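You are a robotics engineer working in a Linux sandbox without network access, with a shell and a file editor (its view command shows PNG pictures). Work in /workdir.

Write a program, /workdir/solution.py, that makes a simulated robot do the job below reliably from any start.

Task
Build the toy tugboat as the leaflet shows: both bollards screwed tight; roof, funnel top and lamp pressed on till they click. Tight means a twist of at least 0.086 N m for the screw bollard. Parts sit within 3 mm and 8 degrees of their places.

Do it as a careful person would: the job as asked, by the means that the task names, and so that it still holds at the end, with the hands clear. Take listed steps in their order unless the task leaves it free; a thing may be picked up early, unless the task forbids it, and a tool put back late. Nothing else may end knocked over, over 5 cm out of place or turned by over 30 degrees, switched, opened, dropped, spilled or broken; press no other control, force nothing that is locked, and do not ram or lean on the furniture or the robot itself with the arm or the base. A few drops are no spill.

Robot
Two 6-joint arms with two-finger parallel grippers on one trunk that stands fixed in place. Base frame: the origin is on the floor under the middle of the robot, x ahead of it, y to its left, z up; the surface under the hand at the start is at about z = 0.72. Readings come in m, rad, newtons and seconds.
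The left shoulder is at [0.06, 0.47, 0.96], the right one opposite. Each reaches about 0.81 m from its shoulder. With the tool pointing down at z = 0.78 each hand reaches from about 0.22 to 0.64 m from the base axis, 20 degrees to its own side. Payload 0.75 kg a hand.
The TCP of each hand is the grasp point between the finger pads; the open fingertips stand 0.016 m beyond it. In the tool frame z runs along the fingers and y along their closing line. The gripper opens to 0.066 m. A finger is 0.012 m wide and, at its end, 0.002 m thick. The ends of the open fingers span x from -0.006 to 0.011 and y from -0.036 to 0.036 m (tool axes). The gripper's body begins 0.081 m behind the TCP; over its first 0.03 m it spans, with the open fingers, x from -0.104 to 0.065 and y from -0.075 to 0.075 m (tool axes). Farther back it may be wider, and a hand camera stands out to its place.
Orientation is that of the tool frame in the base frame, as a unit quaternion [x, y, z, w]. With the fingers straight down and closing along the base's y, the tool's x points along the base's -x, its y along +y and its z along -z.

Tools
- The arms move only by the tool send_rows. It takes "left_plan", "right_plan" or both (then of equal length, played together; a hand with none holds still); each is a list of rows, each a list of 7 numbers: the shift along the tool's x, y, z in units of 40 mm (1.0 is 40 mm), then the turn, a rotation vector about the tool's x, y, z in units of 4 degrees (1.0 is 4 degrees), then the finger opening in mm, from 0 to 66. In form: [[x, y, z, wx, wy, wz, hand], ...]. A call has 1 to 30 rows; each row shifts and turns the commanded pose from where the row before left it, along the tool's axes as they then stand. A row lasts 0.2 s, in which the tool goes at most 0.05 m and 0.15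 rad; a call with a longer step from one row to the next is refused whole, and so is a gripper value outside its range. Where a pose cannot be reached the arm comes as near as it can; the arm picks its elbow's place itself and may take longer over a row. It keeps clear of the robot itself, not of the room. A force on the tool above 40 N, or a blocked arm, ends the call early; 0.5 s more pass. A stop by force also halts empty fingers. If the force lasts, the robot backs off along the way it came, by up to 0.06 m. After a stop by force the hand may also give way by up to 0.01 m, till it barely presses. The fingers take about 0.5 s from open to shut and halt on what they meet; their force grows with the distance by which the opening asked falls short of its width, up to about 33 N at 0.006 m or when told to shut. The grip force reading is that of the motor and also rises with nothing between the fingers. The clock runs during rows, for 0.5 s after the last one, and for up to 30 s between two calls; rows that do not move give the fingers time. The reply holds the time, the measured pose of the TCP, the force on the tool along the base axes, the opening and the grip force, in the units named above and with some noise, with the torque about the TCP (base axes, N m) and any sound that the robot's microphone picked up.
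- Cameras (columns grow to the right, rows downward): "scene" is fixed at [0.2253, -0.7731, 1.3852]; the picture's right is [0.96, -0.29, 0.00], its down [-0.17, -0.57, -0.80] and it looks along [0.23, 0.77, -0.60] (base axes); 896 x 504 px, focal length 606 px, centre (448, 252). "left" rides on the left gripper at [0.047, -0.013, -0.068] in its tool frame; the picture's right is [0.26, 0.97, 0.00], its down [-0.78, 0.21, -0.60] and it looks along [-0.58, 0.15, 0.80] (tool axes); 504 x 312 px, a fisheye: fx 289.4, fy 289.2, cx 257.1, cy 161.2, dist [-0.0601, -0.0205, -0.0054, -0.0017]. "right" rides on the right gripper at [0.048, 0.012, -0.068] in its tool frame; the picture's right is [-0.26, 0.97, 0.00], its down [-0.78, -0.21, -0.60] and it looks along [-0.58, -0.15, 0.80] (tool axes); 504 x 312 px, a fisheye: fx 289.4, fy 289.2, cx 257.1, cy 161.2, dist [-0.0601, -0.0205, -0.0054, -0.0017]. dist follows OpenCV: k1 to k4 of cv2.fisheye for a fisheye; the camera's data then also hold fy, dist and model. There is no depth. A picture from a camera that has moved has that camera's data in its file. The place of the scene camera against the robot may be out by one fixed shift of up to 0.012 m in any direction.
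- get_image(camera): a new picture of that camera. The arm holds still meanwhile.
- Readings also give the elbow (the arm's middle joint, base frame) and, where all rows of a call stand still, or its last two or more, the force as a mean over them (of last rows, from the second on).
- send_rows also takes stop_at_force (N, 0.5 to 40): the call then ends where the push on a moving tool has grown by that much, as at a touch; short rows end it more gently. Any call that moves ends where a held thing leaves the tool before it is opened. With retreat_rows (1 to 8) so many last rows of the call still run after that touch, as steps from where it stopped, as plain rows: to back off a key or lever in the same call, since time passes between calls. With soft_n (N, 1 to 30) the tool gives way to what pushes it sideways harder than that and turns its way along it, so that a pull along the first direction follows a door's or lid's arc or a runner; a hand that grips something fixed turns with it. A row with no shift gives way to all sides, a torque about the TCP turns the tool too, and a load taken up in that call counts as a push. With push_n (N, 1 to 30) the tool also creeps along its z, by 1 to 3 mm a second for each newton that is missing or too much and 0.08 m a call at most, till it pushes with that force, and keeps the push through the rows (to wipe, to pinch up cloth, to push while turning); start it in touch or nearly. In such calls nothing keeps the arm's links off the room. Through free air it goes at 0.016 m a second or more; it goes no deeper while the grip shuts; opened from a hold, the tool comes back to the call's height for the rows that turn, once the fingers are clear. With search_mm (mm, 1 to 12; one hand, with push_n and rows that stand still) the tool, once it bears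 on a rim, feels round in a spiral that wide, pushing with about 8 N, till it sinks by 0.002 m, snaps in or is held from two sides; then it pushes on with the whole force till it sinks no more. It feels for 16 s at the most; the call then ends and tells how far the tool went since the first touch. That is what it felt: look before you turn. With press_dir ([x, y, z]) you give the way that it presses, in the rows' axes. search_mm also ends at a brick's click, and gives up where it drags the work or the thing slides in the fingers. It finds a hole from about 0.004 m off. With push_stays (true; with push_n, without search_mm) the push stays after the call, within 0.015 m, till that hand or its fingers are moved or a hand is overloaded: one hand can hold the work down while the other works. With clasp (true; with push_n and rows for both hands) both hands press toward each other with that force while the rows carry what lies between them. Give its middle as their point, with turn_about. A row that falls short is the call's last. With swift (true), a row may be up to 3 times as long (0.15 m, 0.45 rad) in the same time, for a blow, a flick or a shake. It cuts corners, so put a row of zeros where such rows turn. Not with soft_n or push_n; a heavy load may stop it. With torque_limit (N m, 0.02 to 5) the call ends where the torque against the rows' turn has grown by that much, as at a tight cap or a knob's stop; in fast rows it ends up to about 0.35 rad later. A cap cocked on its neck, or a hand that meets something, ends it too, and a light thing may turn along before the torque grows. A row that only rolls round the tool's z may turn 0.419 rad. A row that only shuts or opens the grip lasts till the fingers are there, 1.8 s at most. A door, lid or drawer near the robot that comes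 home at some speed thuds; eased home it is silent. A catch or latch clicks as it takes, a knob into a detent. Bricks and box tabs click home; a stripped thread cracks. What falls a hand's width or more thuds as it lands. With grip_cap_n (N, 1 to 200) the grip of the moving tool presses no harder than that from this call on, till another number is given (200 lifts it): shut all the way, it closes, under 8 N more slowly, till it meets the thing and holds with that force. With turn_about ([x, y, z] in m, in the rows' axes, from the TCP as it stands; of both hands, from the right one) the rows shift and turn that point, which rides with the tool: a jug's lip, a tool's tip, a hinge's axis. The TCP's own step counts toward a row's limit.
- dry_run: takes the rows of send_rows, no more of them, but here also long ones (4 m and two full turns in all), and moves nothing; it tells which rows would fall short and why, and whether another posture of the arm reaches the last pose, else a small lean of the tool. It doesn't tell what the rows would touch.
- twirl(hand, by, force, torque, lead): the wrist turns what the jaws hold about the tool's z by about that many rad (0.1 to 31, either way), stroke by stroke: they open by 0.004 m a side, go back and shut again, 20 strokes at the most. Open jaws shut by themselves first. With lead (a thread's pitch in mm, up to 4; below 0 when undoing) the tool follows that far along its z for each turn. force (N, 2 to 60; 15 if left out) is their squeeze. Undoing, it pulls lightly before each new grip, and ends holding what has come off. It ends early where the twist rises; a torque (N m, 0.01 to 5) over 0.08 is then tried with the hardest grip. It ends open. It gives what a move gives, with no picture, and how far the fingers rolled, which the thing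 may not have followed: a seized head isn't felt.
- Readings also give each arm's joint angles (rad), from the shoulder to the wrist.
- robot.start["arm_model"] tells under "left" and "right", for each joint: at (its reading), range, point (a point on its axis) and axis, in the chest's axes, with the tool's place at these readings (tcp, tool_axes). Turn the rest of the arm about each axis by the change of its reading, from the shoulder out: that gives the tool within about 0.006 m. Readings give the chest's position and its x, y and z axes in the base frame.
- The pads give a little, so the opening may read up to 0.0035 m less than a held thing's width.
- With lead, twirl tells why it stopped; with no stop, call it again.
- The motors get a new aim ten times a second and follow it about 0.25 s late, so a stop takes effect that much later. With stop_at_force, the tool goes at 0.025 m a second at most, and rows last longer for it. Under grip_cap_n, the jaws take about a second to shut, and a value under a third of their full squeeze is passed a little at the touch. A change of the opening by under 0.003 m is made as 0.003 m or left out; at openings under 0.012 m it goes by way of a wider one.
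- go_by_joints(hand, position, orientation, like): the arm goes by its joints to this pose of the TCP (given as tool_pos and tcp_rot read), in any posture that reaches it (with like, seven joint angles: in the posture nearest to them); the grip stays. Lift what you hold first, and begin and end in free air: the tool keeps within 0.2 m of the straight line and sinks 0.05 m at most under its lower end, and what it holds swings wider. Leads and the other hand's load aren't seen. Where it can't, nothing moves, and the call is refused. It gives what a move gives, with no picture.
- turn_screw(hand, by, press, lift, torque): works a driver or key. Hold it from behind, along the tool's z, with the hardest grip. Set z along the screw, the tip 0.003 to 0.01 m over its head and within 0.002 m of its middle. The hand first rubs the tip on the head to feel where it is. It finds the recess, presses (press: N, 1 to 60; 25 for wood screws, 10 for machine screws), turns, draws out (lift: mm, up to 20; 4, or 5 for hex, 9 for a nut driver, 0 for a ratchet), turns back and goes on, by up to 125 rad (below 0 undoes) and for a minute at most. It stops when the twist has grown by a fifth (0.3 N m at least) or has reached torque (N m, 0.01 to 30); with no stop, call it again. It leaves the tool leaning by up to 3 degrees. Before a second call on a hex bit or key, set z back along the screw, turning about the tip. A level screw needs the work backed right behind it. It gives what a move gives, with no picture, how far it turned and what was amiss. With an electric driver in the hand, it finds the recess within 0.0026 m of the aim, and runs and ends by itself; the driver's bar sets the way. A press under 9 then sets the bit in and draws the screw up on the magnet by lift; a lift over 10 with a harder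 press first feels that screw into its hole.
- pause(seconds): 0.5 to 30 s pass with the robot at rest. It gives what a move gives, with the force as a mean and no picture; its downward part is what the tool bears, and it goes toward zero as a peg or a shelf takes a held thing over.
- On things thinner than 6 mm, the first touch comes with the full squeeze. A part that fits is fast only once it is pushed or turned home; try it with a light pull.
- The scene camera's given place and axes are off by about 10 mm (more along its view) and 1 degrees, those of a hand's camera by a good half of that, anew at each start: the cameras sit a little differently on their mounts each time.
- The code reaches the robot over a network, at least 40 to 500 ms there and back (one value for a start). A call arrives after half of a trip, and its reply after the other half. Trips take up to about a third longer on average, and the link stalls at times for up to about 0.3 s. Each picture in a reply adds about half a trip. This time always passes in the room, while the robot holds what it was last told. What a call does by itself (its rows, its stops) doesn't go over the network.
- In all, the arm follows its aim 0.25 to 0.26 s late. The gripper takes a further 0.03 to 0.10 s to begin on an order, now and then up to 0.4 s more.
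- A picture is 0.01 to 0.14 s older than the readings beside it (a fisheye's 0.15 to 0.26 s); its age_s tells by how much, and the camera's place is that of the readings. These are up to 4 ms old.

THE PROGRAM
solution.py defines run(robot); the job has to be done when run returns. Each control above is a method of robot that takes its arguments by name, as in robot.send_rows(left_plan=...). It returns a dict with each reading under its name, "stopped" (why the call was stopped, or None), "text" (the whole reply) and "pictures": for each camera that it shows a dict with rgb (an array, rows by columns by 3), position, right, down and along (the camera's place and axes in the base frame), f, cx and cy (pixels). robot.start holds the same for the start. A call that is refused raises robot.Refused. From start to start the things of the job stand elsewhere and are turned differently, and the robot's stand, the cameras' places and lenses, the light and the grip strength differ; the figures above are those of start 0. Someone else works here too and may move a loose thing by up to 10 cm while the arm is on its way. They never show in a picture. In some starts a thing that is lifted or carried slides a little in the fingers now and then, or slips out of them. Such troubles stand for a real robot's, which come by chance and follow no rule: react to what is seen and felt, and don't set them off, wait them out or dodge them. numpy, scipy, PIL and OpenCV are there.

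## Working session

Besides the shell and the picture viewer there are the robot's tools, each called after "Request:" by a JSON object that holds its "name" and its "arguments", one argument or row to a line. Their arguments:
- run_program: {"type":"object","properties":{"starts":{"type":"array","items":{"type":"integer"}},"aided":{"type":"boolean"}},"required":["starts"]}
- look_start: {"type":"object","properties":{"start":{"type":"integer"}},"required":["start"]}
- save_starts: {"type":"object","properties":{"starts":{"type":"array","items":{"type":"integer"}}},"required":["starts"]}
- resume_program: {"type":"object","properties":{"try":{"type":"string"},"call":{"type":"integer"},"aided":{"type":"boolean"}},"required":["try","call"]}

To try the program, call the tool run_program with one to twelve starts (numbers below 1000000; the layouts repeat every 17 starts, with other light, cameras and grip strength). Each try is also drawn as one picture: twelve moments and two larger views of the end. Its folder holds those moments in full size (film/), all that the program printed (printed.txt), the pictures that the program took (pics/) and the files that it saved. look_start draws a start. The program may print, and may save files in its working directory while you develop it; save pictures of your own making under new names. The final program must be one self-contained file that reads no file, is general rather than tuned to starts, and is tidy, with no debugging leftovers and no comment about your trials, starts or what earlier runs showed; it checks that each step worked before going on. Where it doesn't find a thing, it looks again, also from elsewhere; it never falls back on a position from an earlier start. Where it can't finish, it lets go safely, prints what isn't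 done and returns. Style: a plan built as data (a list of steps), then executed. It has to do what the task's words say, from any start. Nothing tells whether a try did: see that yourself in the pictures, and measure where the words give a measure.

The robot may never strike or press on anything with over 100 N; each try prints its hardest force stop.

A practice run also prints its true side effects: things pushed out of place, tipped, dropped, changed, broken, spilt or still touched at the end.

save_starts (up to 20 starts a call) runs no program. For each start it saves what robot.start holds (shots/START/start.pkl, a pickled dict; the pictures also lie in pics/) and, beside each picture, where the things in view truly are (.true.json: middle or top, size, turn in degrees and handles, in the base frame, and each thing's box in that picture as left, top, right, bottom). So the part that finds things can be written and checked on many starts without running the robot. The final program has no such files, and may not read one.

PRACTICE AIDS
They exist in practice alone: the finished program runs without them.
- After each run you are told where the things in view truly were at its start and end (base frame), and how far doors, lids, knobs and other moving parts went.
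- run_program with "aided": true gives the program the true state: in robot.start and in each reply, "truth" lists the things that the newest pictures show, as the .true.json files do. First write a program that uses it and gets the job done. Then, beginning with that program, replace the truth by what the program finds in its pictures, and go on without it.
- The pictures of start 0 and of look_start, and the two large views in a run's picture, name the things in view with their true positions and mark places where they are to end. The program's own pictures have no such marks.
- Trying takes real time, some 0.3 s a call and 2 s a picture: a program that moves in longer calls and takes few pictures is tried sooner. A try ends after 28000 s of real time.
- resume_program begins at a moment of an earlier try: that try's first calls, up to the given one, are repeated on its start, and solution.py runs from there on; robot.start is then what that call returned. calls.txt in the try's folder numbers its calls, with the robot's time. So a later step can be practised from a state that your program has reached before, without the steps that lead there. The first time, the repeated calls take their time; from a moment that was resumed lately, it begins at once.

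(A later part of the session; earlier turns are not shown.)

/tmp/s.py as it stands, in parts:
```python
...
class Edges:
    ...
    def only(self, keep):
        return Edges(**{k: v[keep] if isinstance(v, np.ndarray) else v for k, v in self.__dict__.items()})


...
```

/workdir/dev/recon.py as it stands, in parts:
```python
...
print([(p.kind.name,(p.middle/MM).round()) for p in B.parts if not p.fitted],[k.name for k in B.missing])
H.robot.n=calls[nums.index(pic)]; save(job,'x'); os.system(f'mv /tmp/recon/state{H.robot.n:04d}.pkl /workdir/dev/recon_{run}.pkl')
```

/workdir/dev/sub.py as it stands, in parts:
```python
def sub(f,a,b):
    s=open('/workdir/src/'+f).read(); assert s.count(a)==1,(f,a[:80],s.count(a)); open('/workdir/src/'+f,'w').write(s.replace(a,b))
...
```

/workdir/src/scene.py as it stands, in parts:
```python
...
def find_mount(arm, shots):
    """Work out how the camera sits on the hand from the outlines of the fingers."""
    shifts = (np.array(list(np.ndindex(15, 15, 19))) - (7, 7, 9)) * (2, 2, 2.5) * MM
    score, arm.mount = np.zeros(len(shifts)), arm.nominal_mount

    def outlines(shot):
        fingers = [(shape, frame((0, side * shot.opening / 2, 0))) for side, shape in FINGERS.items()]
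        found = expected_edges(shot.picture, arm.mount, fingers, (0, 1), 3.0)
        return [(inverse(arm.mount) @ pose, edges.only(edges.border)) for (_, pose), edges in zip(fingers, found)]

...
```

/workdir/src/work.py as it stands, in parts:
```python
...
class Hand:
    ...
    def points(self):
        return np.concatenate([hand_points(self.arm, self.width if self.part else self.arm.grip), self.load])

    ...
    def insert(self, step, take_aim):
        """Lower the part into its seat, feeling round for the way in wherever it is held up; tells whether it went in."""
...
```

```bash
cd /workdir; cp -r src src_bak_048; cat dev/sub.py; python3 - <<'E'
import sys; sys.path.insert(0,'/workdir/dev')
from sub import sub
sub('scene.py','''    """Work out how the camera sits on the hand from the outlines of the fingers."""''','''    """Work out how the camera sits on the hand from the straight outlines of the fingers; the knuckles are too near to trust."""''')
sub('scene.py','''edges.only(edges.border)) for (_, pose), edges in zip(fingers, found)]''','''edges.only(edges.border & (edges.points[:, 2] > -0.036)))
                for (_, pose), edges in zip(fingers, found)]''')
E
diff -r src src_bak_048 -x __pycache__; cd dev; python3 t103.py $(ls ../runs | grep -E "^048_start|^035_start1")
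```

```text
def sub(f,a,b):
    s=open('/workdir/src/'+f).read(); assert s.count(a)==1,(f,a[:80],s.count(a)); open('/workdir/src/'+f,'w').write(s.replace(a,b))
def between(f,a,b,new):
    """replace from the start of a up to the start of b"""
    s=open('/workdir/src/'+f).read(); assert s.count(a)==1,(f,a,s.count(a)); i=s.index(a); j=s.index(b,i+1) if b else len(s); open('/workdir/src/'+f,'w').write(s[:i]+new+s[j:])
diff -r -x __pycache__ src/scene.py src_bak_048/scene.py
63c63
<     """Work out how the camera sits on the hand from the straight outlines of the fingers; the knuckles are too near to trust."""
---
>     """Work out how the camera sits on the hand from the outlines of the fingers."""
70,71c70
<         return [(inverse(arm.mount) @ pose, edges.only(edges.border & (edges.points[:, 2] > -0.036)))
<                 for (_, pose), edges in zip(fingers, found)]
---
>         return [(inverse(arm.mount) @ pose, edges.only(edges.border)) for (_, pose), edges in zip(fingers, found)]
035_start100 right 0.90 [-6.2 3.1 3.6 -0.2 0.3 -0.1] | all 0.90 d=0.00mm 0.00deg | 03 0.93 d=0.15mm 0.08deg
035_start100 left  0.93 [5.4 -5.0 1.3 0.4 -0.1 0.3] | all 0.93 d=0.00mm 0.00deg | 03 0.95 d=0.49mm 0.28deg
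035_start101 right 0.89 [4.4 -1.0 7.1 0.0 0.3 0.3] | all 0.89 d=0.00mm 0.00deg | 03 0.95 d=0.06mm 0.03deg
035_start101 left  0.86 [2.7 3.8 0.2 0.1 -0.0 0.0] | all 0.86 d=0.00mm 0.00deg | 03 0.95 d=0.14mm 0.08deg
035_start102 right 0.87 [4.2 7.1 -11.7 0.5 -0.1 0.7] | all 0.87 d=0.01mm 0.01deg | 03 0.89 d=0.16mm 0.09deg
035_start102 left  0.86 [-5.3 -0.5 -5.1 -0.4 0.3 -0.7] | all 0.86 d=0.00mm 0.00deg | 03 0.92 d=0.18mm 0.10deg
035_start103 right 0.92 [-7.4 3.1 -1.7 -0.2 -0.1 0.1] | all 0.91 d=0.00mm 0.00deg | 03 0.95 d=0.15mm 0.07deg
035_start103 left  0.89 [-1.1 1.4 -6.1 -0.8 0.0 -0.1] | all 0.89 d=0.00mm 0.00deg | 03 0.97 d=0.11mm 0.06deg
035_start104 right 0.86 [6.9 7.1 2.2 -0.1 -0.6 -0.1] | all 0.86 d=0.01mm 0.01deg | 03 0.87 d=0.05mm 0.04deg
035_start104 left  0.88 [0.5 -1.2 1.7 -0.2 0.7 -0.2] | all 0.88 d=0.01mm 0.00deg | 03 0.95 d=0.17mm 0.09deg
035_start105 right 0.89 [2.9 1.3 2.7 -0.1 -0.4 -0.1] | all 0.89 d=0.00mm 0.00deg | 03 0.94 d=0.09mm 0.05deg
035_start105 left  0.89 [1.0 -2.8 8.6 0.1 0.3 -0.1] | all 0.90 d=0.00mm 0.00deg | 03 0.97 d=0.24mm 0.14deg
035_start106 right 0.89 [0.1 2.8 7.6 0.0 -0.1 0.2] | all 0.89 d=0.00mm 0.00deg | 03 0.91 d=0.15mm 0.09deg
035_start106 left  0.90 [5.4 -0.2 -10.4 -0.0 0.0 0.0] | all 0.89 d=0.00mm 0.00deg | 03 0.97 d=0.23mm 0.12deg
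035_start107 right 0.89 [-0.3 1.0 -4.0 -0.2 -0.0 -0.1] | all 0.89 d=0.00mm 0.00deg | 03 0.96 d=0.07mm 0.05deg
035_start107 left  0.90 [7.4 0.4 -14.6 0.0 0.2 -0.3] | all 0.90 d=0.01mm 0.00deg | 03 0.93 d=0.31mm 0.15deg
035_start108 right 0.91 [1.9 -2.3 -2.4 -0.9 -0.4 0.1] | all 0.90 d=0.00mm 0.00deg | 03 0.95 d=0.11mm 0.06deg
035_start108 left  0.88 [-2.8 3.8 2.2 -0.1 0.4 0.3] | all 0.87 d=0.01mm 0.00deg | 03 0.97 d=0.14mm 0.07deg
035_start109 right 0.92 [0.3 -0.6 14.4 0.0 -0.1 -0.2] | all 0.91 d=0.00mm 0.00deg | 03 0.94 d=0.18mm 0.12deg
035_start109 left  0.91 [-1.0 2.9 6.7 -0.6 0.3 0.3] | all 0.91 d=0.00mm 0.00deg | 03 0.98 d=0.09mm 0.06deg
048_start120 right 0.82 [-0.7 5.7 0.4 -0.2 -0.5 0.3] | all 0.82 d=0.00mm 0.00deg | 03 0.89 d=0.09mm 0.06deg
048_start120 left  0.90 [0.6 0.3 -4.5 0.2 -0.0 -0.8] | all 0.90 d=0.01mm 0.00deg | 03 0.97 d=0.11mm 0.06deg
048_start121 right 0.87 [2.5 -0.5 6.9 0.2 -0.1 0.4] | all 0.86 d=0.00mm 0.00deg | 03 0.90 d=0.18mm 0.12deg
048_start121 left  0.89 [4.9 -3.0 -4.4 0.2 0.6 0.5] | all 0.89 d=0.00mm 0.00deg | 03 0.97 d=0.33mm 0.18deg
048_start122 right 0.90 [-6.9 5.3 -14.6 -0.2 -0.2 0.3] | all 0.90 d=0.00mm 0.00deg | 03 0.96 d=0.14mm 0.07deg
048_start122 left  0.85 [-4.4 3.5 4.9 0.3 0.8 0.1] | all 0.85 d=0.00mm 0.00deg | 03 0.94 d=0.09mm 0.05deg
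048_start123 right 0.88 [-3.2 0.4 6.0 -0.2 -0.1 0.4] | all 0.87 d=0.00mm 0.00deg | 03 0.93 d=0.21mm 0.12deg
048_start123 left  0.88 [-0.5 -1.9 -0.9 -0.1 0.4 0.4] | all 0.88 d=0.00mm 0.00deg | 03 0.93 d=0.22mm 0.12deg
048_start124 right 0.82 [6.2 5.8 8.5 0.2 -0.6 -0.3] | all 0.82 d=0.00mm 0.00deg | 03 0.94 d=0.07mm 0.06deg
048_start125 right 0.91 [-1.9 0.5 -1.0 -0.1 -0.0 0.6] | all 0.90 d=0.01mm 0.00deg | 03 0.94 d=0.28mm 0.15deg
048_start125 left  0.86 [-1.2 1.1 -0.9 0.2 -0.4 -0.0] | all 0.86 d=0.01mm 0.00deg | 03 0.97 d=0.22mm 0.12deg
048_start126 right 0.91 [3.4 0.9 2.4 -0.3 -0.2 0.0] | all 0.90 d=0.00mm 0.00deg | 03 0.97 d=0.09mm 0.05deg
048_start126 left  0.91 [-4.3 3.4 3.7 -0.2 0.1 0.3] | all 0.90 d=0.00mm 0.00deg | 03 0.97 d=0.17mm 0.10deg
048_start127 right 0.86 [1.5 1.4 2.0 -0.3 0.0 -0.2] | all 0.86 d=0.00mm 0.00deg | 03 0.96 d=0.13mm 0.07deg
048_start127 left  0.88 [2.5 5.6 -4.2 0.4 0.3 0.3] | all 0.88 d=0.01mm 0.00deg | 03 0.93 d=0.13mm 0.07deg
048_start128 right 0.87 [5.1 -1.0 1.1 0.2 0.7 0.5] | all 0.87 d=0.00mm 0.00deg | 03 0.94 d=0.30mm 0.18deg
048_start128 left  0.89 [1.3 -6.1 4.9 -0.2 0.8 0.3] | all 0.89 d=0.00mm 0.00deg | 03 0.95 d=0.26mm 0.15deg
048_start129 right 0.89 [-2.3 0.1 -13.2 -0.1 -0.7 0.2] | all 0.89 d=0.00mm 0.00deg | 03 0.96 d=0.24mm 0.12deg
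048_start129 left  0.88 [1.0 -2.2 -10.8 -0.0 0.2 -0.1] | all 0.88 d=0.00mm 0.00deg | 03 0.94 d=0.15mm 0.07deg
```

```bash
cd /workdir; sed -n 1,260p src/work.py
```

```text
from steps import *
# ---------------------------------------------------------------- picking and placing

STANDING = np.array([2 * MM, 0.4 * MM, 0.2 * MM, 0.012, 0.006, 0.012])
STEADY = np.array([0.3 * MM, 0.3 * MM, 0.4 * MM, 0.012, 0.008, 0.012])
SLIPPING = np.array([1 * MM, 0.3 * MM, 3 * MM, 0.012, 0.06, 0.012])
SLIPS = ((0, 0, 0), (0, 4, 0), (0, -4, 0), (3, 0, 0), (-3, 0, 0), (0, 0, 0.15), (0, 0, -0.15))
TIPS = [(across, 0, way * pitch) for way in (1, -1) for pitch in (0.4, 0.65, 0.9, 1.2, 1.6) for across in (0, 2.5 * way)]
SEATED = np.array([1.5 * MM] * 3 + [0.03, 0.03, 0.05])
ON_STUD = np.array([0.7 * MM, 0.7 * MM, 4 * MM, 0.01, 0.01, 0.01])
STIFF, TIGHT = 0.13, 0.18
THREAD, SCREW_GRIP, SCREW_GAP = 1.25 * MM / (2 * np.pi), 20, 5 * MM
KNOB_LOW, KNOB_HIGH = -5.5 * MM, 4.5 * MM
PRESSES = (8, 13, 18, 24, 30, 37, 45, 53)
OFFERS = level([(0, 0), (0, 0), (1.4, 0), (-1.4, 0)], 0) * MM
GROPING = level([(-0.5, 0), (-2, 0), (1, 0), (-3.3, 0), (-1, 1), (-1, -1), (2.4, 0), (-4.5, 0), (-2.5, 1), (-2.5, -1), (0.5, 1), (0.5, -1)], 0) * MM
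CENTRE, HOVER, MISSED = np.zeros((1, 3)), 22 * MM, 6 * MM


def find_seated(shots, parts, part, seat, *others):
    """Fit a part that should be in a seat, though it may have swivelled there or be in some other pose; gives as `merit` does."""
    spread = SEATED * (1, 1, 1, 1, 1, 4 if part.kind.swivels else 1)
    trials = [(*merit(shots, parts, part, spread), part.pose) for part.pose in (*swivelled(shots, part, seat), *others)]
    note('  seated', np.array([t[0] for t in trials]) * 100)  #DEV
    worth, count, part.pose = max(trials, key=lambda trial: trial[0])
    return worth, count


class Hand:
    """The arm at work, the part that it holds, and the pose that it is steering for."""

    def __init__(self, bench):
        self.bench, self.arm, self.part = bench, None, None
        self.hold, self.width, self.share, self.balks = np.eye(4), 0.0, 0.0, 0
        self.goal, self.marks, self.owed = np.eye(4), CENTRE, 0.0

    @property
    def load(self):
        return carry(self.hold, self.part.shape.skin(5 * MM)) if self.part else NOTHING

    @property
    def points(self):
        return np.concatenate([hand_points(self.arm, self.width if self.part else self.arm.grip), self.load])

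    @property
    def aside(self):
        return self.arm.offset(self.goal, self.marks)[0]

    @property
    def height(self):
        return self.arm.offset(self.goal, self.marks)[1]

    @property
    def emptied(self):
        return self.part is not None and self.arm.opening < self.width - 4 * MM

    def find_in_hand(self, shot, spread, starts):
        """The best fit of the held part from some starts, each a shift across the fingers, a shift down and a pitch."""
        tool, part = self.arm.pose, self.part
        pad = frame(carry(tool, PAD), tool_turn(np.arctan2(-tool[0, 1], tool[1, 1]), 0))
        company, found = around(self.bench.parts, part), []
        for across, down, pitch in starts:
            start = pad @ frame((across * MM, 0, down * MM), rot_y(pitch)) @ inverse(pad) @ tool @ self.hold
            for part.pose in swivelled([shot], part, start):
                share = fit([shot], company, [part], spread, (8, 5, 3, 2) if len(starts) > 1 else (3, 2), pad, True)[0]
                moved = step_of(inverse(pad) @ part.pose @ inverse(tool @ self.hold) @ pad)
                found.append((share - 0.01 * np.linalg.norm(moved / (MM, MM, MM, 0.05, 0.05, 0.05)), inverse(tool) @ part.pose))
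                found[-1] += (moved,)  #DEV
        note('    in hand', len(starts), *max(found, key=lambda trial: trial[0])[::2])  #DEV
        return max(found, key=lambda trial: trial[0])[:2]

    def look(self, *doubtful, **options):
        """Take a picture; a part in the hand is found anew in it, and counts as having slid only if that plainly shows."""
        arm, part = self.arm, self.part
        if not part:
            return self.bench.look(arm, *doubtful, **options)
        if self.emptied:
            raise Setback(f"the {part.kind.name} has slipped out")
        part.pose = arm.pose @ self.hold
        shot = self.bench.look(arm, part, *doubtful, **options)
        if not self.share:
            self.share, self.hold = self.find_in_hand(shot, STANDING, [(across, 0, 0) for across in (0, -2.5, 2.5)])
        else:
            share, hold = self.find_in_hand(shot, STEADY, [(0, 0, 0)])
            if share < 0.7:
                better, slid = self.find_in_hand(shot, SLIPPING, SLIPS)
                before, after = (shot.picture.project(carry(inverse(arm.mount) @ each, part.shape.vertices)) for each in (hold, slid))
                note('    slid?', better - share, np.linalg.norm(after - before, axis=1).mean())  #DEV
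                plain = share < max(self.share - 0.12, 0.4) and np.linalg.norm(after - before, axis=1).mean() > 4
                if better > share + (0.05 if plain else 0.22):
                    hold = slid
                if part.kind is LAMP and max(share, better) < 0.6:
                    best, tipped = self.find_in_hand(shot, SLIPPING, TIPS)
                    if best > max(share, better, 0.3) + 0.12 and lean(inverse(self.hold) @ tipped) > 0.3:
                        self.hold = tipped
                        raise Setback(f"the {part.kind.name} has tipped in the fingers")
            self.hold = hold
        part.pose = arm.pose @ self.hold
        note('  look', shot.quality, 'trim', step_of(inverse(arm.pose) @ arm.trim @ arm.pose), 'host', shot.moved, shot)  #DEV
        return shot

    def confirm(self, part, spread=NEARBY * (0.5, 0.5, 1, 1, 1, 0.3)):
        """See that a part is where it is thought to be, and correct its place."""
        before = part.pose  #DEV
        shot = self.look(part)
        if part.kind is DECK_PLATE and turn_about([shot], self.bench.parts, part):
            raise Setback("the deck lies the other way round")
        worth, count = merit([shot], self.bench.parts, part, spread, (12, 8, 5, 3, 2))
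        note('  look', shot.quality, 'trim', step_of(inverse(self.arm.pose) @ self.arm.trim @ self.arm.pose), 'part', (worth, count), step_of(inverse(before) @ part.pose), shot.moved, shot)  #DEV
        if worth < LIKELY and count > 25:
            self.bench.lose(part)
            raise Setback(f"the {part.kind.name} is not where it was")

    def face(self, part, *eyes):
        """Bring a camera before a part, from another side than some eyes; tells whether one can get there."""
        ground = self.bench.ground()
        for arm in (self.arm, *self.bench.arms):
            joints = arm and viewpoint(arm, ground, part.middle, max(0.16, 1.5 * part.shape.radius), eyes, 0.85)
            if joints is not None:
                self.arm, arm.grip = arm, WIDE_OPEN
                self.bench.travel(arm, joints, ground)
                return True
        return False

    def sits(self, part, place, short, above=0.0):
        """Find a part that is in its place, `short` of it or where it was left; tells whether it sits, or is up to `above` higher."""
        bench, left, shots = self.bench, [part.pose] + [part.pose @ END_FOR_END] * (part.kind in OBLONG), [self.look(part)]
        for slack in (1.0, 1.4):
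            seat = place()
            worth = find_seated(shots, bench.parts, part, seat, lifted(seat, short), *left)[0]
            aside, height, turn = part.misfit(seat)
            note('  sits?', worth, aside / MM, height / MM, np.degrees(turn), shots[-1].moved, shots[-1])  #DEV
            if worth * slack > 0.8 and max(aside, height - above, -height) < 1.8 * MM * slack and turn < 0.07 * slack:
                return True
            if slack == 1 and self.face(part, shots[0].camera[:3, 3]):
                shots.append(self.look(part))
        if worth < LIKELY:
            bench.lose(part)
        return False

    def clearance(self, goal, ground, least):
        """How far above a pose the hand and its load are clear of everything, as far as the arm reaches."""
        heights = np.arange(least, 0.12, 0.005)
        poses = np.array([lifted(goal, height) for height in heights])
        count = max(int(np.cumprod(self.arm.reaches(poses)).sum()), 1)
        return heights[ground.room(poses[:count], self.points).argmax()]

    def vantage(self, goal, ground, height):
        """A pose above the goal, drawn back so that the camera sees where the fingers are going."""
        above, tilt = lifted(goal, height), np.pi - lean(goal)
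        backward = unit(-goal[:3, 2] * (1, 1, 0)) * min(height * np.tan(max(tilt - 0.25, 0)), 0.04) * (goal[2, 0] < 0)
        for share in (1, 0.5):
            poses = np.array([shifted(above, backward * share * k) for k in (0, 0.5, 1)])
            room = ground.room(poses, self.points)
            if self.arm.reaches(poses).all() and room.min() == room[0]:
                return poses[-1]
        return above

    def opening_for(self, pose, width, ground):
        """The opening that leaves the fingers about as much room on their outer sides as toward a part between them."""
        openings = np.minimum(width + 2 * np.array([2.5, 4, 6, 8]) * MM, WIDE_OPEN)
        rooms = [ground.room(pose[None], paired(FINGER_POINTS, opening))[0] for opening in openings]
        return openings[np.minimum((openings - width) / 2, np.array([0, 1, 2, 3, 5, 8, 8])[rooms] * MM).argmax()]

    def approach(self, goal, least):
        """Go to where the camera sees a goal from above; gives the height over the goal."""
        ground = self.bench.ground(self.part)
        height = self.clearance(goal, ground, least)
        joints = self.arm.joints_at(self.vantage(goal, ground, height))
        if not np.isfinite(joints).all():
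            raise Setback(f"the {self.arm.side} arm is too short")
        self.bench.travel(self.arm, joints, ground, self.load)
        return height

    def come_down(self, goal, marks, start, end):
        """Go over the goal at one height and straight down to another."""
        self.goal, self.marks, self.owed = goal, marks, 0.0
        self.arm.follow(self.arm.lines(lifted(goal, start), lifted(goal, end)), settle=3 if self.part else 1)

    def steer(self, drop=0.0, circle=0.0, calm=False):
        """Steer for the goal, and keep count of how far the arm has fallen short on its way down: that is how hard it pushes."""
        before = self.height
        if calm:
            self.arm.sink(self.marks.mean(0), drop)
        else:
            self.arm.steer(self.goal, self.marks, drop, circle)
        sunk = max(before - self.height, 0)
        self.owed = max(drop - sunk + self.owed * (sunk < max(0.6 * drop, 1.5 * MM)), 0)
        note('    steer', drop / MM, circle / MM, (carry(self.arm.pose, self.marks) - carry(self.goal, self.marks)).mean(0) / MM, self.aside / MM, 'owed', self.owed / MM, 'F', self.arm.force)  #DEV

    def centre(self, within, times=3):
        for _ in range(times):
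            if self.aside > within:
                self.steer()

    def lower(self, height, give=5 * MM, stride=10 * MM, guided=-1.0, calm=False):
        """Go down till the marks are at a height over their places, or till the arm is held up by `give`.

        Below the height `guided` the seat leads the part, and the goal gives way to it."""
        before = self.height
        for _ in range(40):
            gap, sunk, before = self.height - height, before - self.height, self.height
            if gap < 0.7 * MM or self.owed > give + (sunk > 2 * MM) * (stride - give - 1.5 * MM):
                break
            self.steer(np.clip(gap - self.owed, 1.5 * MM, stride - self.owed), calm=calm)
            if self.height < guided:
                self.goal = shifted(self.goal, (carry(self.arm.pose, self.marks) - carry(self.goal, self.marks)).mean(0) * (0.3, 0.3, 0))

    def rise(self, least=25 * MM):
        """Go straight up till all is clear, and back to where the place just left shows.

        An arm that is nearly stretched may stay short of that height, and is then drawn in as it rises."""
        arm, start, ground = self.arm, self.arm.pose, self.bench.ground(self.part)
        height = self.clearance(start, ground, least)
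        try:
            path = arm.lines(lifted(start, height), self.vantage(start, ground, height), pace=0.7)
        except Setback:
            path = arm.path_to(arm.joints, raised(arm, arm.joints, start[2, 3] + height), 0.5)
        arm.follow(path, free=False, settle=0 if self.part else 2)
        note('  rose', (arm.pose[2, 3] - start[2, 3]) / MM, 'of', height / MM, arm.joints * 10)  #DEV
        for spare in (5 * MM, 12 * MM):
            if arm.pose[2, 3] < start[2, 3] + height - 9 * MM:
                arm.follow(arm.path_to(arm.joints, raised(arm, arm.joints, start[2, 3] + height + spare), 0.5), free=False, settle=2)
                note('  !rose again', (arm.pose[2, 3] - start[2, 3]) / MM, 'of', height / MM, (arm.pose - start)[:3, 3] / MM, arm.joints * 10)  #DEV

    def close_on(self, move):
        """Bring the fingers down beside a part and shut them on it; by a lying pennant they go right down to its flag."""
        arm, part = move.arm, move.part
        self.arm, arm.grip = arm, self.opening_for(part.pose @ move.tool, move.width, self.bench.ground(part))
        height = self.approach(part.pose @ move.tool, PICK_RISE)
        self.confirm(part)
        goal = part.pose @ move.tool
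        arm.shunned.append(goal)
        self.come_down(goal, PAD + np.outer((-0.5, 0.5), (0, move.width, 0)), height, min(part.top - carry(goal, PAD)[2] + 8 * MM, height - 10 * MM))
        self.centre(max((arm.grip - move.width) / 4, 1.5 * MM))
        self.lower(-MM if part.kind is PENNANT and not part.upright else MM)
        self.centre(1.5 * MM, 1)
        if self.height > 3 * MM:
            raise Setback(f"the fingers did not get down beside the {part.kind.name}")
        arm.set_grip(0, grip_cap_n=200)
        note('  gripped', arm.opening / MM, move.width / MM, self.aside / MM, self.height / MM)  #DEV
        if arm.opening < 2 * MM and part.kind is CABIN_BOX:
            part.pose = part.pose @ END_FOR_END  # its white post hardly shows on a white table, and may be at the other end
        elif arm.opening < 2 * MM:
            self.bench.lose(part)
        if not -5 * MM < arm.opening - move.width < 2 * MM:
            raise Setback(f"the fingers did not close on the {part.kind.name}")

    def take(self, move):
        """Grip a part, see how it sits in the fingers, and lift it."""
        self.close_on(move)
        miss = step_of(frame(-PAD) @ inverse(self.arm.pose) @ self.goal @ frame(PAD)) * (1, 0, 1, 0, 1, 0)
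        self.part, self.width, self.share, self.balks = move.part, self.arm.opening + MM, 0.0, 0
        self.hold = frame(PAD) @ nudge(miss) @ frame(-PAD) @ inverse(move.tool)
        self.look(spread=DRIFT / 2)
        self.rise(PICK_RISE)
        self.arm.shunned.pop()

    def turn_back(self, part, seat):
        """Turn a part that has swivelled in its seat toward its proper heading, without lifting it."""
```

```bash
cd /workdir; sed -n 260,497p src/work.py
```

```text
        """Turn a part that has swivelled in its seat toward its proper heading, without lifting it."""
        move, share = plan_turn(self.bench, part, seat)
        self.close_on(move)
        arm, angle, axis = self.arm, wrap(heading(seat) - heading(part.pose)) * share, part.pose[:3, 3]
        note('  turn back', np.degrees(angle), share, move.toll)  #DEV
        self.goal, part.pose = spun(arm.pose, angle, axis), spun(part.pose, angle, axis)
        arm.follow(arm.lines(spun(arm.pose, angle / 2, axis), self.goal), free=False, settle=2)
        arm.ease_off()
        arm.set_grip(self.opening_for(arm.pose, move.width, self.bench.ground(part)))
        self.rise()
        arm.shunned.pop()

    @property
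    def grips(self):
        return Grips(self.part.kind, (inverse(self.hold), self.width, 0.0))

    def bring(self, place, depth, marks, host=None):
        """Hold the part just over its place; gives a function that takes aim anew from a fresh picture."""
        station = Station([self.arm], self.grips, place(), depth + HOVER, RELEASE_GAP).among(self.bench.ground(self.part))
        if not np.isfinite(station.least.min()):
            self.arm.shunned.extend(station.tools)
            raise Setback(f"the {self.part.kind.name} cannot be placed as it is held")
        twin = station.best_twin(0, 0)

        def take_aim(spread=DRIFT / 2):
            self.look(spread=spread, host=host)
            self.goal, self.marks = place() @ twin @ inverse(self.hold), carry(self.hold @ inverse(twin), marks)

        height = self.approach(place() @ twin @ inverse(self.hold), depth + HOVER)
        take_aim(DRIFT)
        self.come_down(self.goal, self.marks, height, depth + 9 * MM)
        take_aim()
        return take_aim

    def insert(self, step, take_aim):
        """Lower the part into its seat, feeling round for the way in wherever it is held up; tells whether it went in."""
        if step.wobbly:
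            self.centre(0.5 * MM, 5)
            self.lower(step.rests, 4 * MM, 6 * MM, calm=True)
        else:
            self.centre(1.2 * MM)
            self.lower(step.depth + 3 * MM)
            self.centre(1.0 * MM, 1)
        for count in range(3 if step.wobbly else 7):
            if count:
                if count % 3 == 0:
                    take_aim()
                self.steer(max(4.5 * MM - self.owed, MM * (self.owed < 7 * MM)), min(2 + count, 7) * MM)
            self.lower(step.rests - 3 * MM, 3 * MM, 5 * MM, step.depth - 3 * MM)
            if self.height < step.rests - 2 * MM:
                self.lower(step.rests - MISSED - 1.5 * MM, 3 * MM, 5 * MM)
            if self.height < step.rests + (min(2.5 * MM, (step.depth - step.rests) / 2) if count else 0.7 * MM):
                return self.aside < 6 * MM
        return False

    def press(self):
        """Push the part down ever harder, till it clicks or something gives way."""
        arm, clicks, start = self.arm, self.arm.link.clicks, self.arm.pose
        for force in PRESSES:
            try:
                arm.push(start, self.marks.mean(0), force)
            except Setback:
                if arm.link.clicks == clicks:
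                    raise
            note('  press', force, self.height / MM, self.aside / MM, arm.force, str({k: v for k, v in arm.link.reply.items() if not k.startswith(('left', 'right', 'chest', 'pictures', 'text', 'truth', 'clock', 'stopped'))}))  #DEV
            if arm.link.clicks > clicks or self.height < -6 * MM:
                break

    def left_behind(self, seat):
        """Whether the fingers have slid down a part that has stayed in its seat."""
        arm, part = self.arm, self.part
        arm.ease_off()
        shot, shares = self.bench.look(arm, part), []
        for part.pose in (arm.pose @ self.hold, seat):
            shares.append(fit([shot], around(self.bench.parts, part), [part], SEATED, (6, 4, 2), held=True)[0])
        note('  left behind?', shares, self.height / MM, arm.opening / MM, shot)  #DEV
        return self.emptied or self.height > -4 * MM or shares[1] > shares[0]

    def put(self, step, place, host):
        """Put the held part in its place and, if that is asked, press it on; tells whether all went well.

        A part that is held up on its way in, or goes right past its seat, is lifted and offered again a little to one side."""
        arm, clicks, take_aim = self.arm, self.arm.link.clicks, self.bring(place, step.depth, step.marks, host)
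        balked = []
        for count, offer in enumerate(GROPING if step.wobbly else OFFERS):
            if count:
                arm.ease_off()
                self.come_down(self.goal, self.marks, step.depth + 8 * MM, step.depth + 8 * MM)
                take_aim()
            self.goal = shifted(self.goal, rot_z(heading(self.goal)) @ offer)
            went_in = self.insert(step, take_aim)
            note('  put', went_in, self.height / MM, self.aside / MM)  #DEV
            if self.height < step.rests - MISSED and arm.link.clicks == clicks:
                continue
            low = min(step.rests + 3.2 * MM, np.median(balked) - 3.5 * MM if balked and step.wobbly else 1)
            if step.fasten != "press":
                if went_in or self.height < step.depth - 4 * MM and self.aside < 4 * MM:
                    return went_in
            elif arm.link.clicks > clicks or self.height < low and self.aside < 4 * MM:
                if arm.link.clicks == clicks and step.wobbly:
                    self.look(spread=DRIFT / 2)
                if arm.link.clicks == clicks:
                    self.press()
                if arm.link.clicks > clicks or self.left_behind(place()):
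                    return arm.link.clicks > clicks
                break
            balked.append(self.height)
        arm.shunned.append(self.goal)
        raise Setback(f"the {self.part.kind.name} did not go in")

    def let_go(self):
        arm, part = self.arm, self.part
        arm.ease_off()
        part.pose, self.part = arm.pose @ self.hold, None
        arm.set_grip(self.opening_for(arm.pose, self.width, self.bench.ground(part)))
        note('  opened', arm.opening / MM, arm.grip / MM, (arm.pose @ self.hold - part.pose)[:3, 3] / MM)  #DEV
        self.rise()

    def set_down(self, pose):
        part = self.part
        self.bring(lambda: pose, 0.0, CENTRE)
        self.lower(-3 * MM, 2.5 * MM, 5 * MM)
        if self.height > 4.5 * MM:
            self.bench.blocked.append(pose[:3, 3])
            raise Setback(f"something is in the way of the {part.kind.name}")
        self.let_go()
        resting = self.goal @ self.hold
        part.pose = shifted(resting, (part.middle - carry(resting, part.shape.middle)) * (1, 1, 0))
        self.confirm(part)

    def put_away(self):
        """Put the held part on a free spot of the board, upright if the grip allows it; if that keeps failing, right where it is."""
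        part, here, self.balks = self.part, self.arm.pose[:3, 3], self.balks + 1
        for rests in (part.kind.rests[:1], part.kind.rests[1:]) * (self.balks < 4):
            spot = best_spot(self.bench, self.bench.ground(part), self.grips, [self.arm], rests,
                             lambda spot: spot.least.min() + 10 * np.linalg.norm(spot.pose[:3, 3] - here))
            if spot is not None:
                return self.set_down(spot.pose)
        self.goal, self.marks, self.owed = lifted(self.arm.pose, -0.3), PAD[None], 0.0
        self.lower(0.0, 3 * MM, 8 * MM)
        self.let_go()
        self.bench.lose(part)

    def recover(self):
        """After a setback: get clear of the work, with an empty hand."""
        arm = self.arm
        if arm is None:
            return
        arm.ease_off()
        if self.emptied:
            self.bench.lose(self.part, carry(arm.pose, PAD))
            self.part = None
        if not self.part and arm.grip == 0:
            arm.set_grip(arm.opening + 6 * MM)
        if self.bench.ground(self.part).room(arm.pose[None], self.points)[0] < AMPLE:
            self.rise()
        if self.part:
            self.put_away()

    def push(self, part, stroke):
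        """Move a part along the board with a fingertip, without bearing down on it, and find it again."""
        arm, before, count = stroke.arm, part.middle, int(np.linalg.norm(stroke.shift) / (8 * MM)) + 1
        self.arm, arm.grip = arm, stroke.opening
        height = self.approach(stroke.tool, PICK_RISE)
        self.confirm(part)
        arm.shunned.append(stroke.tool)
        self.come_down(shifted(stroke.tool, part.middle - before), stroke.tip[None], height, stroke.depth + 8 * MM)
        self.centre(1.2 * MM)
        self.lower(0.0)
        if self.height > 3 * MM:
            raise Setback(f"the finger did not get down to the {part.kind.name}")
        for ahead in [stroke.shift / count] * count + [0]:
            self.goal = shifted(self.goal, ahead)
            self.steer(min(self.height, 5 * MM - self.owed))
        note('  pushed', self.height / MM, self.aside / MM, arm.force)  #DEV
        self.bench.lose(part, part.middle + stroke.shift)
        self.rise(PICK_RISE)
        self.bench.seek()
        if all(np.linalg.norm(other.middle - part.middle) > 5 * MM for other in self.bench.loose(part.kind)):
            arm.shunned.pop()

    def wring(self, poses, width, squeeze, stiff):
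        """Grip a knob and turn it through some poses; gives the pose that was reached and the twist that was felt.

        A stiff knob is turned in short legs, as the twist comes and goes while the pads slide over its corners.
        The twist counts only while the fingers are at the knob's height, where they rub on nothing else."""
        arm, twist, self.goal, self.owed = self.arm, 0.0, poses[0], 0.0
        first = self.height  #DEV
        if self.height < -3.5 * MM:
            arm.follow(arm.lines(lifted(self.goal, 3 * MM)), free=False, settle=1)
        self.lower(1.5 * MM)
        self.centre(2 * MM, 2)
        second = self.height  #DEV
        arm.set_grip(0, grip_cap_n=squeeze)
        if abs(arm.opening - width) > 2.5 * MM:
            raise Setback("the fingers did not close on the bollard")
        third = self.height  #DEV
        path = lifted(poses[1:], min(self.height, 0))
        for leg in np.split(path[:7], range(3, len(path[:7]))) if stiff else [path]:
            if twist > TIGHT or not KNOB_LOW < self.height < KNOB_HIGH:
                break
            stopped = arm.turn(leg, **{} if stiff else {"torque_limit": STIFF})
            twist = max(twist, (TIGHT if stopped else arm.twist) * (self.height > KNOB_LOW - MM))
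            note('      stroke leg', len(leg), stopped, arm.twist, self.height / MM, arm.opening / MM, str(arm.link.reply.get('heard')))  #DEV
        note('    stroke', 'TEST' * bool(stiff), twist, 'H', np.array([first, second, third, self.height]) / MM)  #DEV
        return np.linalg.norm(poses[:, :3, :3] - arm.pose[:3, :3], axis=(1, 2)).argmin(), twist

    def screw(self, part, seat):
        """Turn a bollard down its stud stroke by stroke till the twist rises, and then on till it reads TIGHT."""
        pinch = part.kind.pinches[0]
        opening = pinch.width + 2 * SCREW_GAP
        arm, swing = plan_swing(self.bench.arms, self.bench.ground(part), carry(seat, pinch.point), opening)
        self.arm, arm.grip = arm, opening
        arm.shunned.append(swing[0])
        height = self.approach(swing[0], PICK_RISE)
        self.confirm(part, ON_STUD)
        to_go, stiff, squeeze = max(part.pose[2, 3] - seat[2, 3], 0) / THREAD, False, SCREW_GRIP
        note('  screw', arm.side, len(swing), np.degrees(np.arccos(-swing[0][2, 2])), step_of(inverse(seat) @ part.pose), 'to go', to_go)  #DEV
        swing[:, :2, 3] += part.pose[:2, 3] - seat[:2, 3]
        self.come_down(swing[0], PAD[None], height, to_go * THREAD + 15 * MM)
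        self.centre(1.5 * MM)
        for _ in range(int((to_go + 5 * np.pi) / (len(swing) - 1) / SWING_STEP) + 18):
            poses = lifted(swing, max(to_go - 1, 0) * THREAD)
            at, twist = self.wring(poses, pinch.width, squeeze, stiff)
            to_go -= at * SWING_STEP
            note('      stroke: to go', to_go)  #DEV
            arm.ease_off()
            arm.set_grip(opening)
            arm.get_in_step()
            part.pose = lifted(seat, max(to_go, 0) * THREAD)
            if stiff and twist > TIGHT:
                arm.shunned.pop()
                return self.rise()
            if stiff and twist > STIFF:
                squeeze = min(squeeze + 3, SCREW_GRIP + 9)
            stiff = twist > STIFF
            arm.follow(arm.joints_at(poses[list(range(at, -1, -1)) + [0]]), free=False)
        raise Setback("the bollard did not come tight")
```

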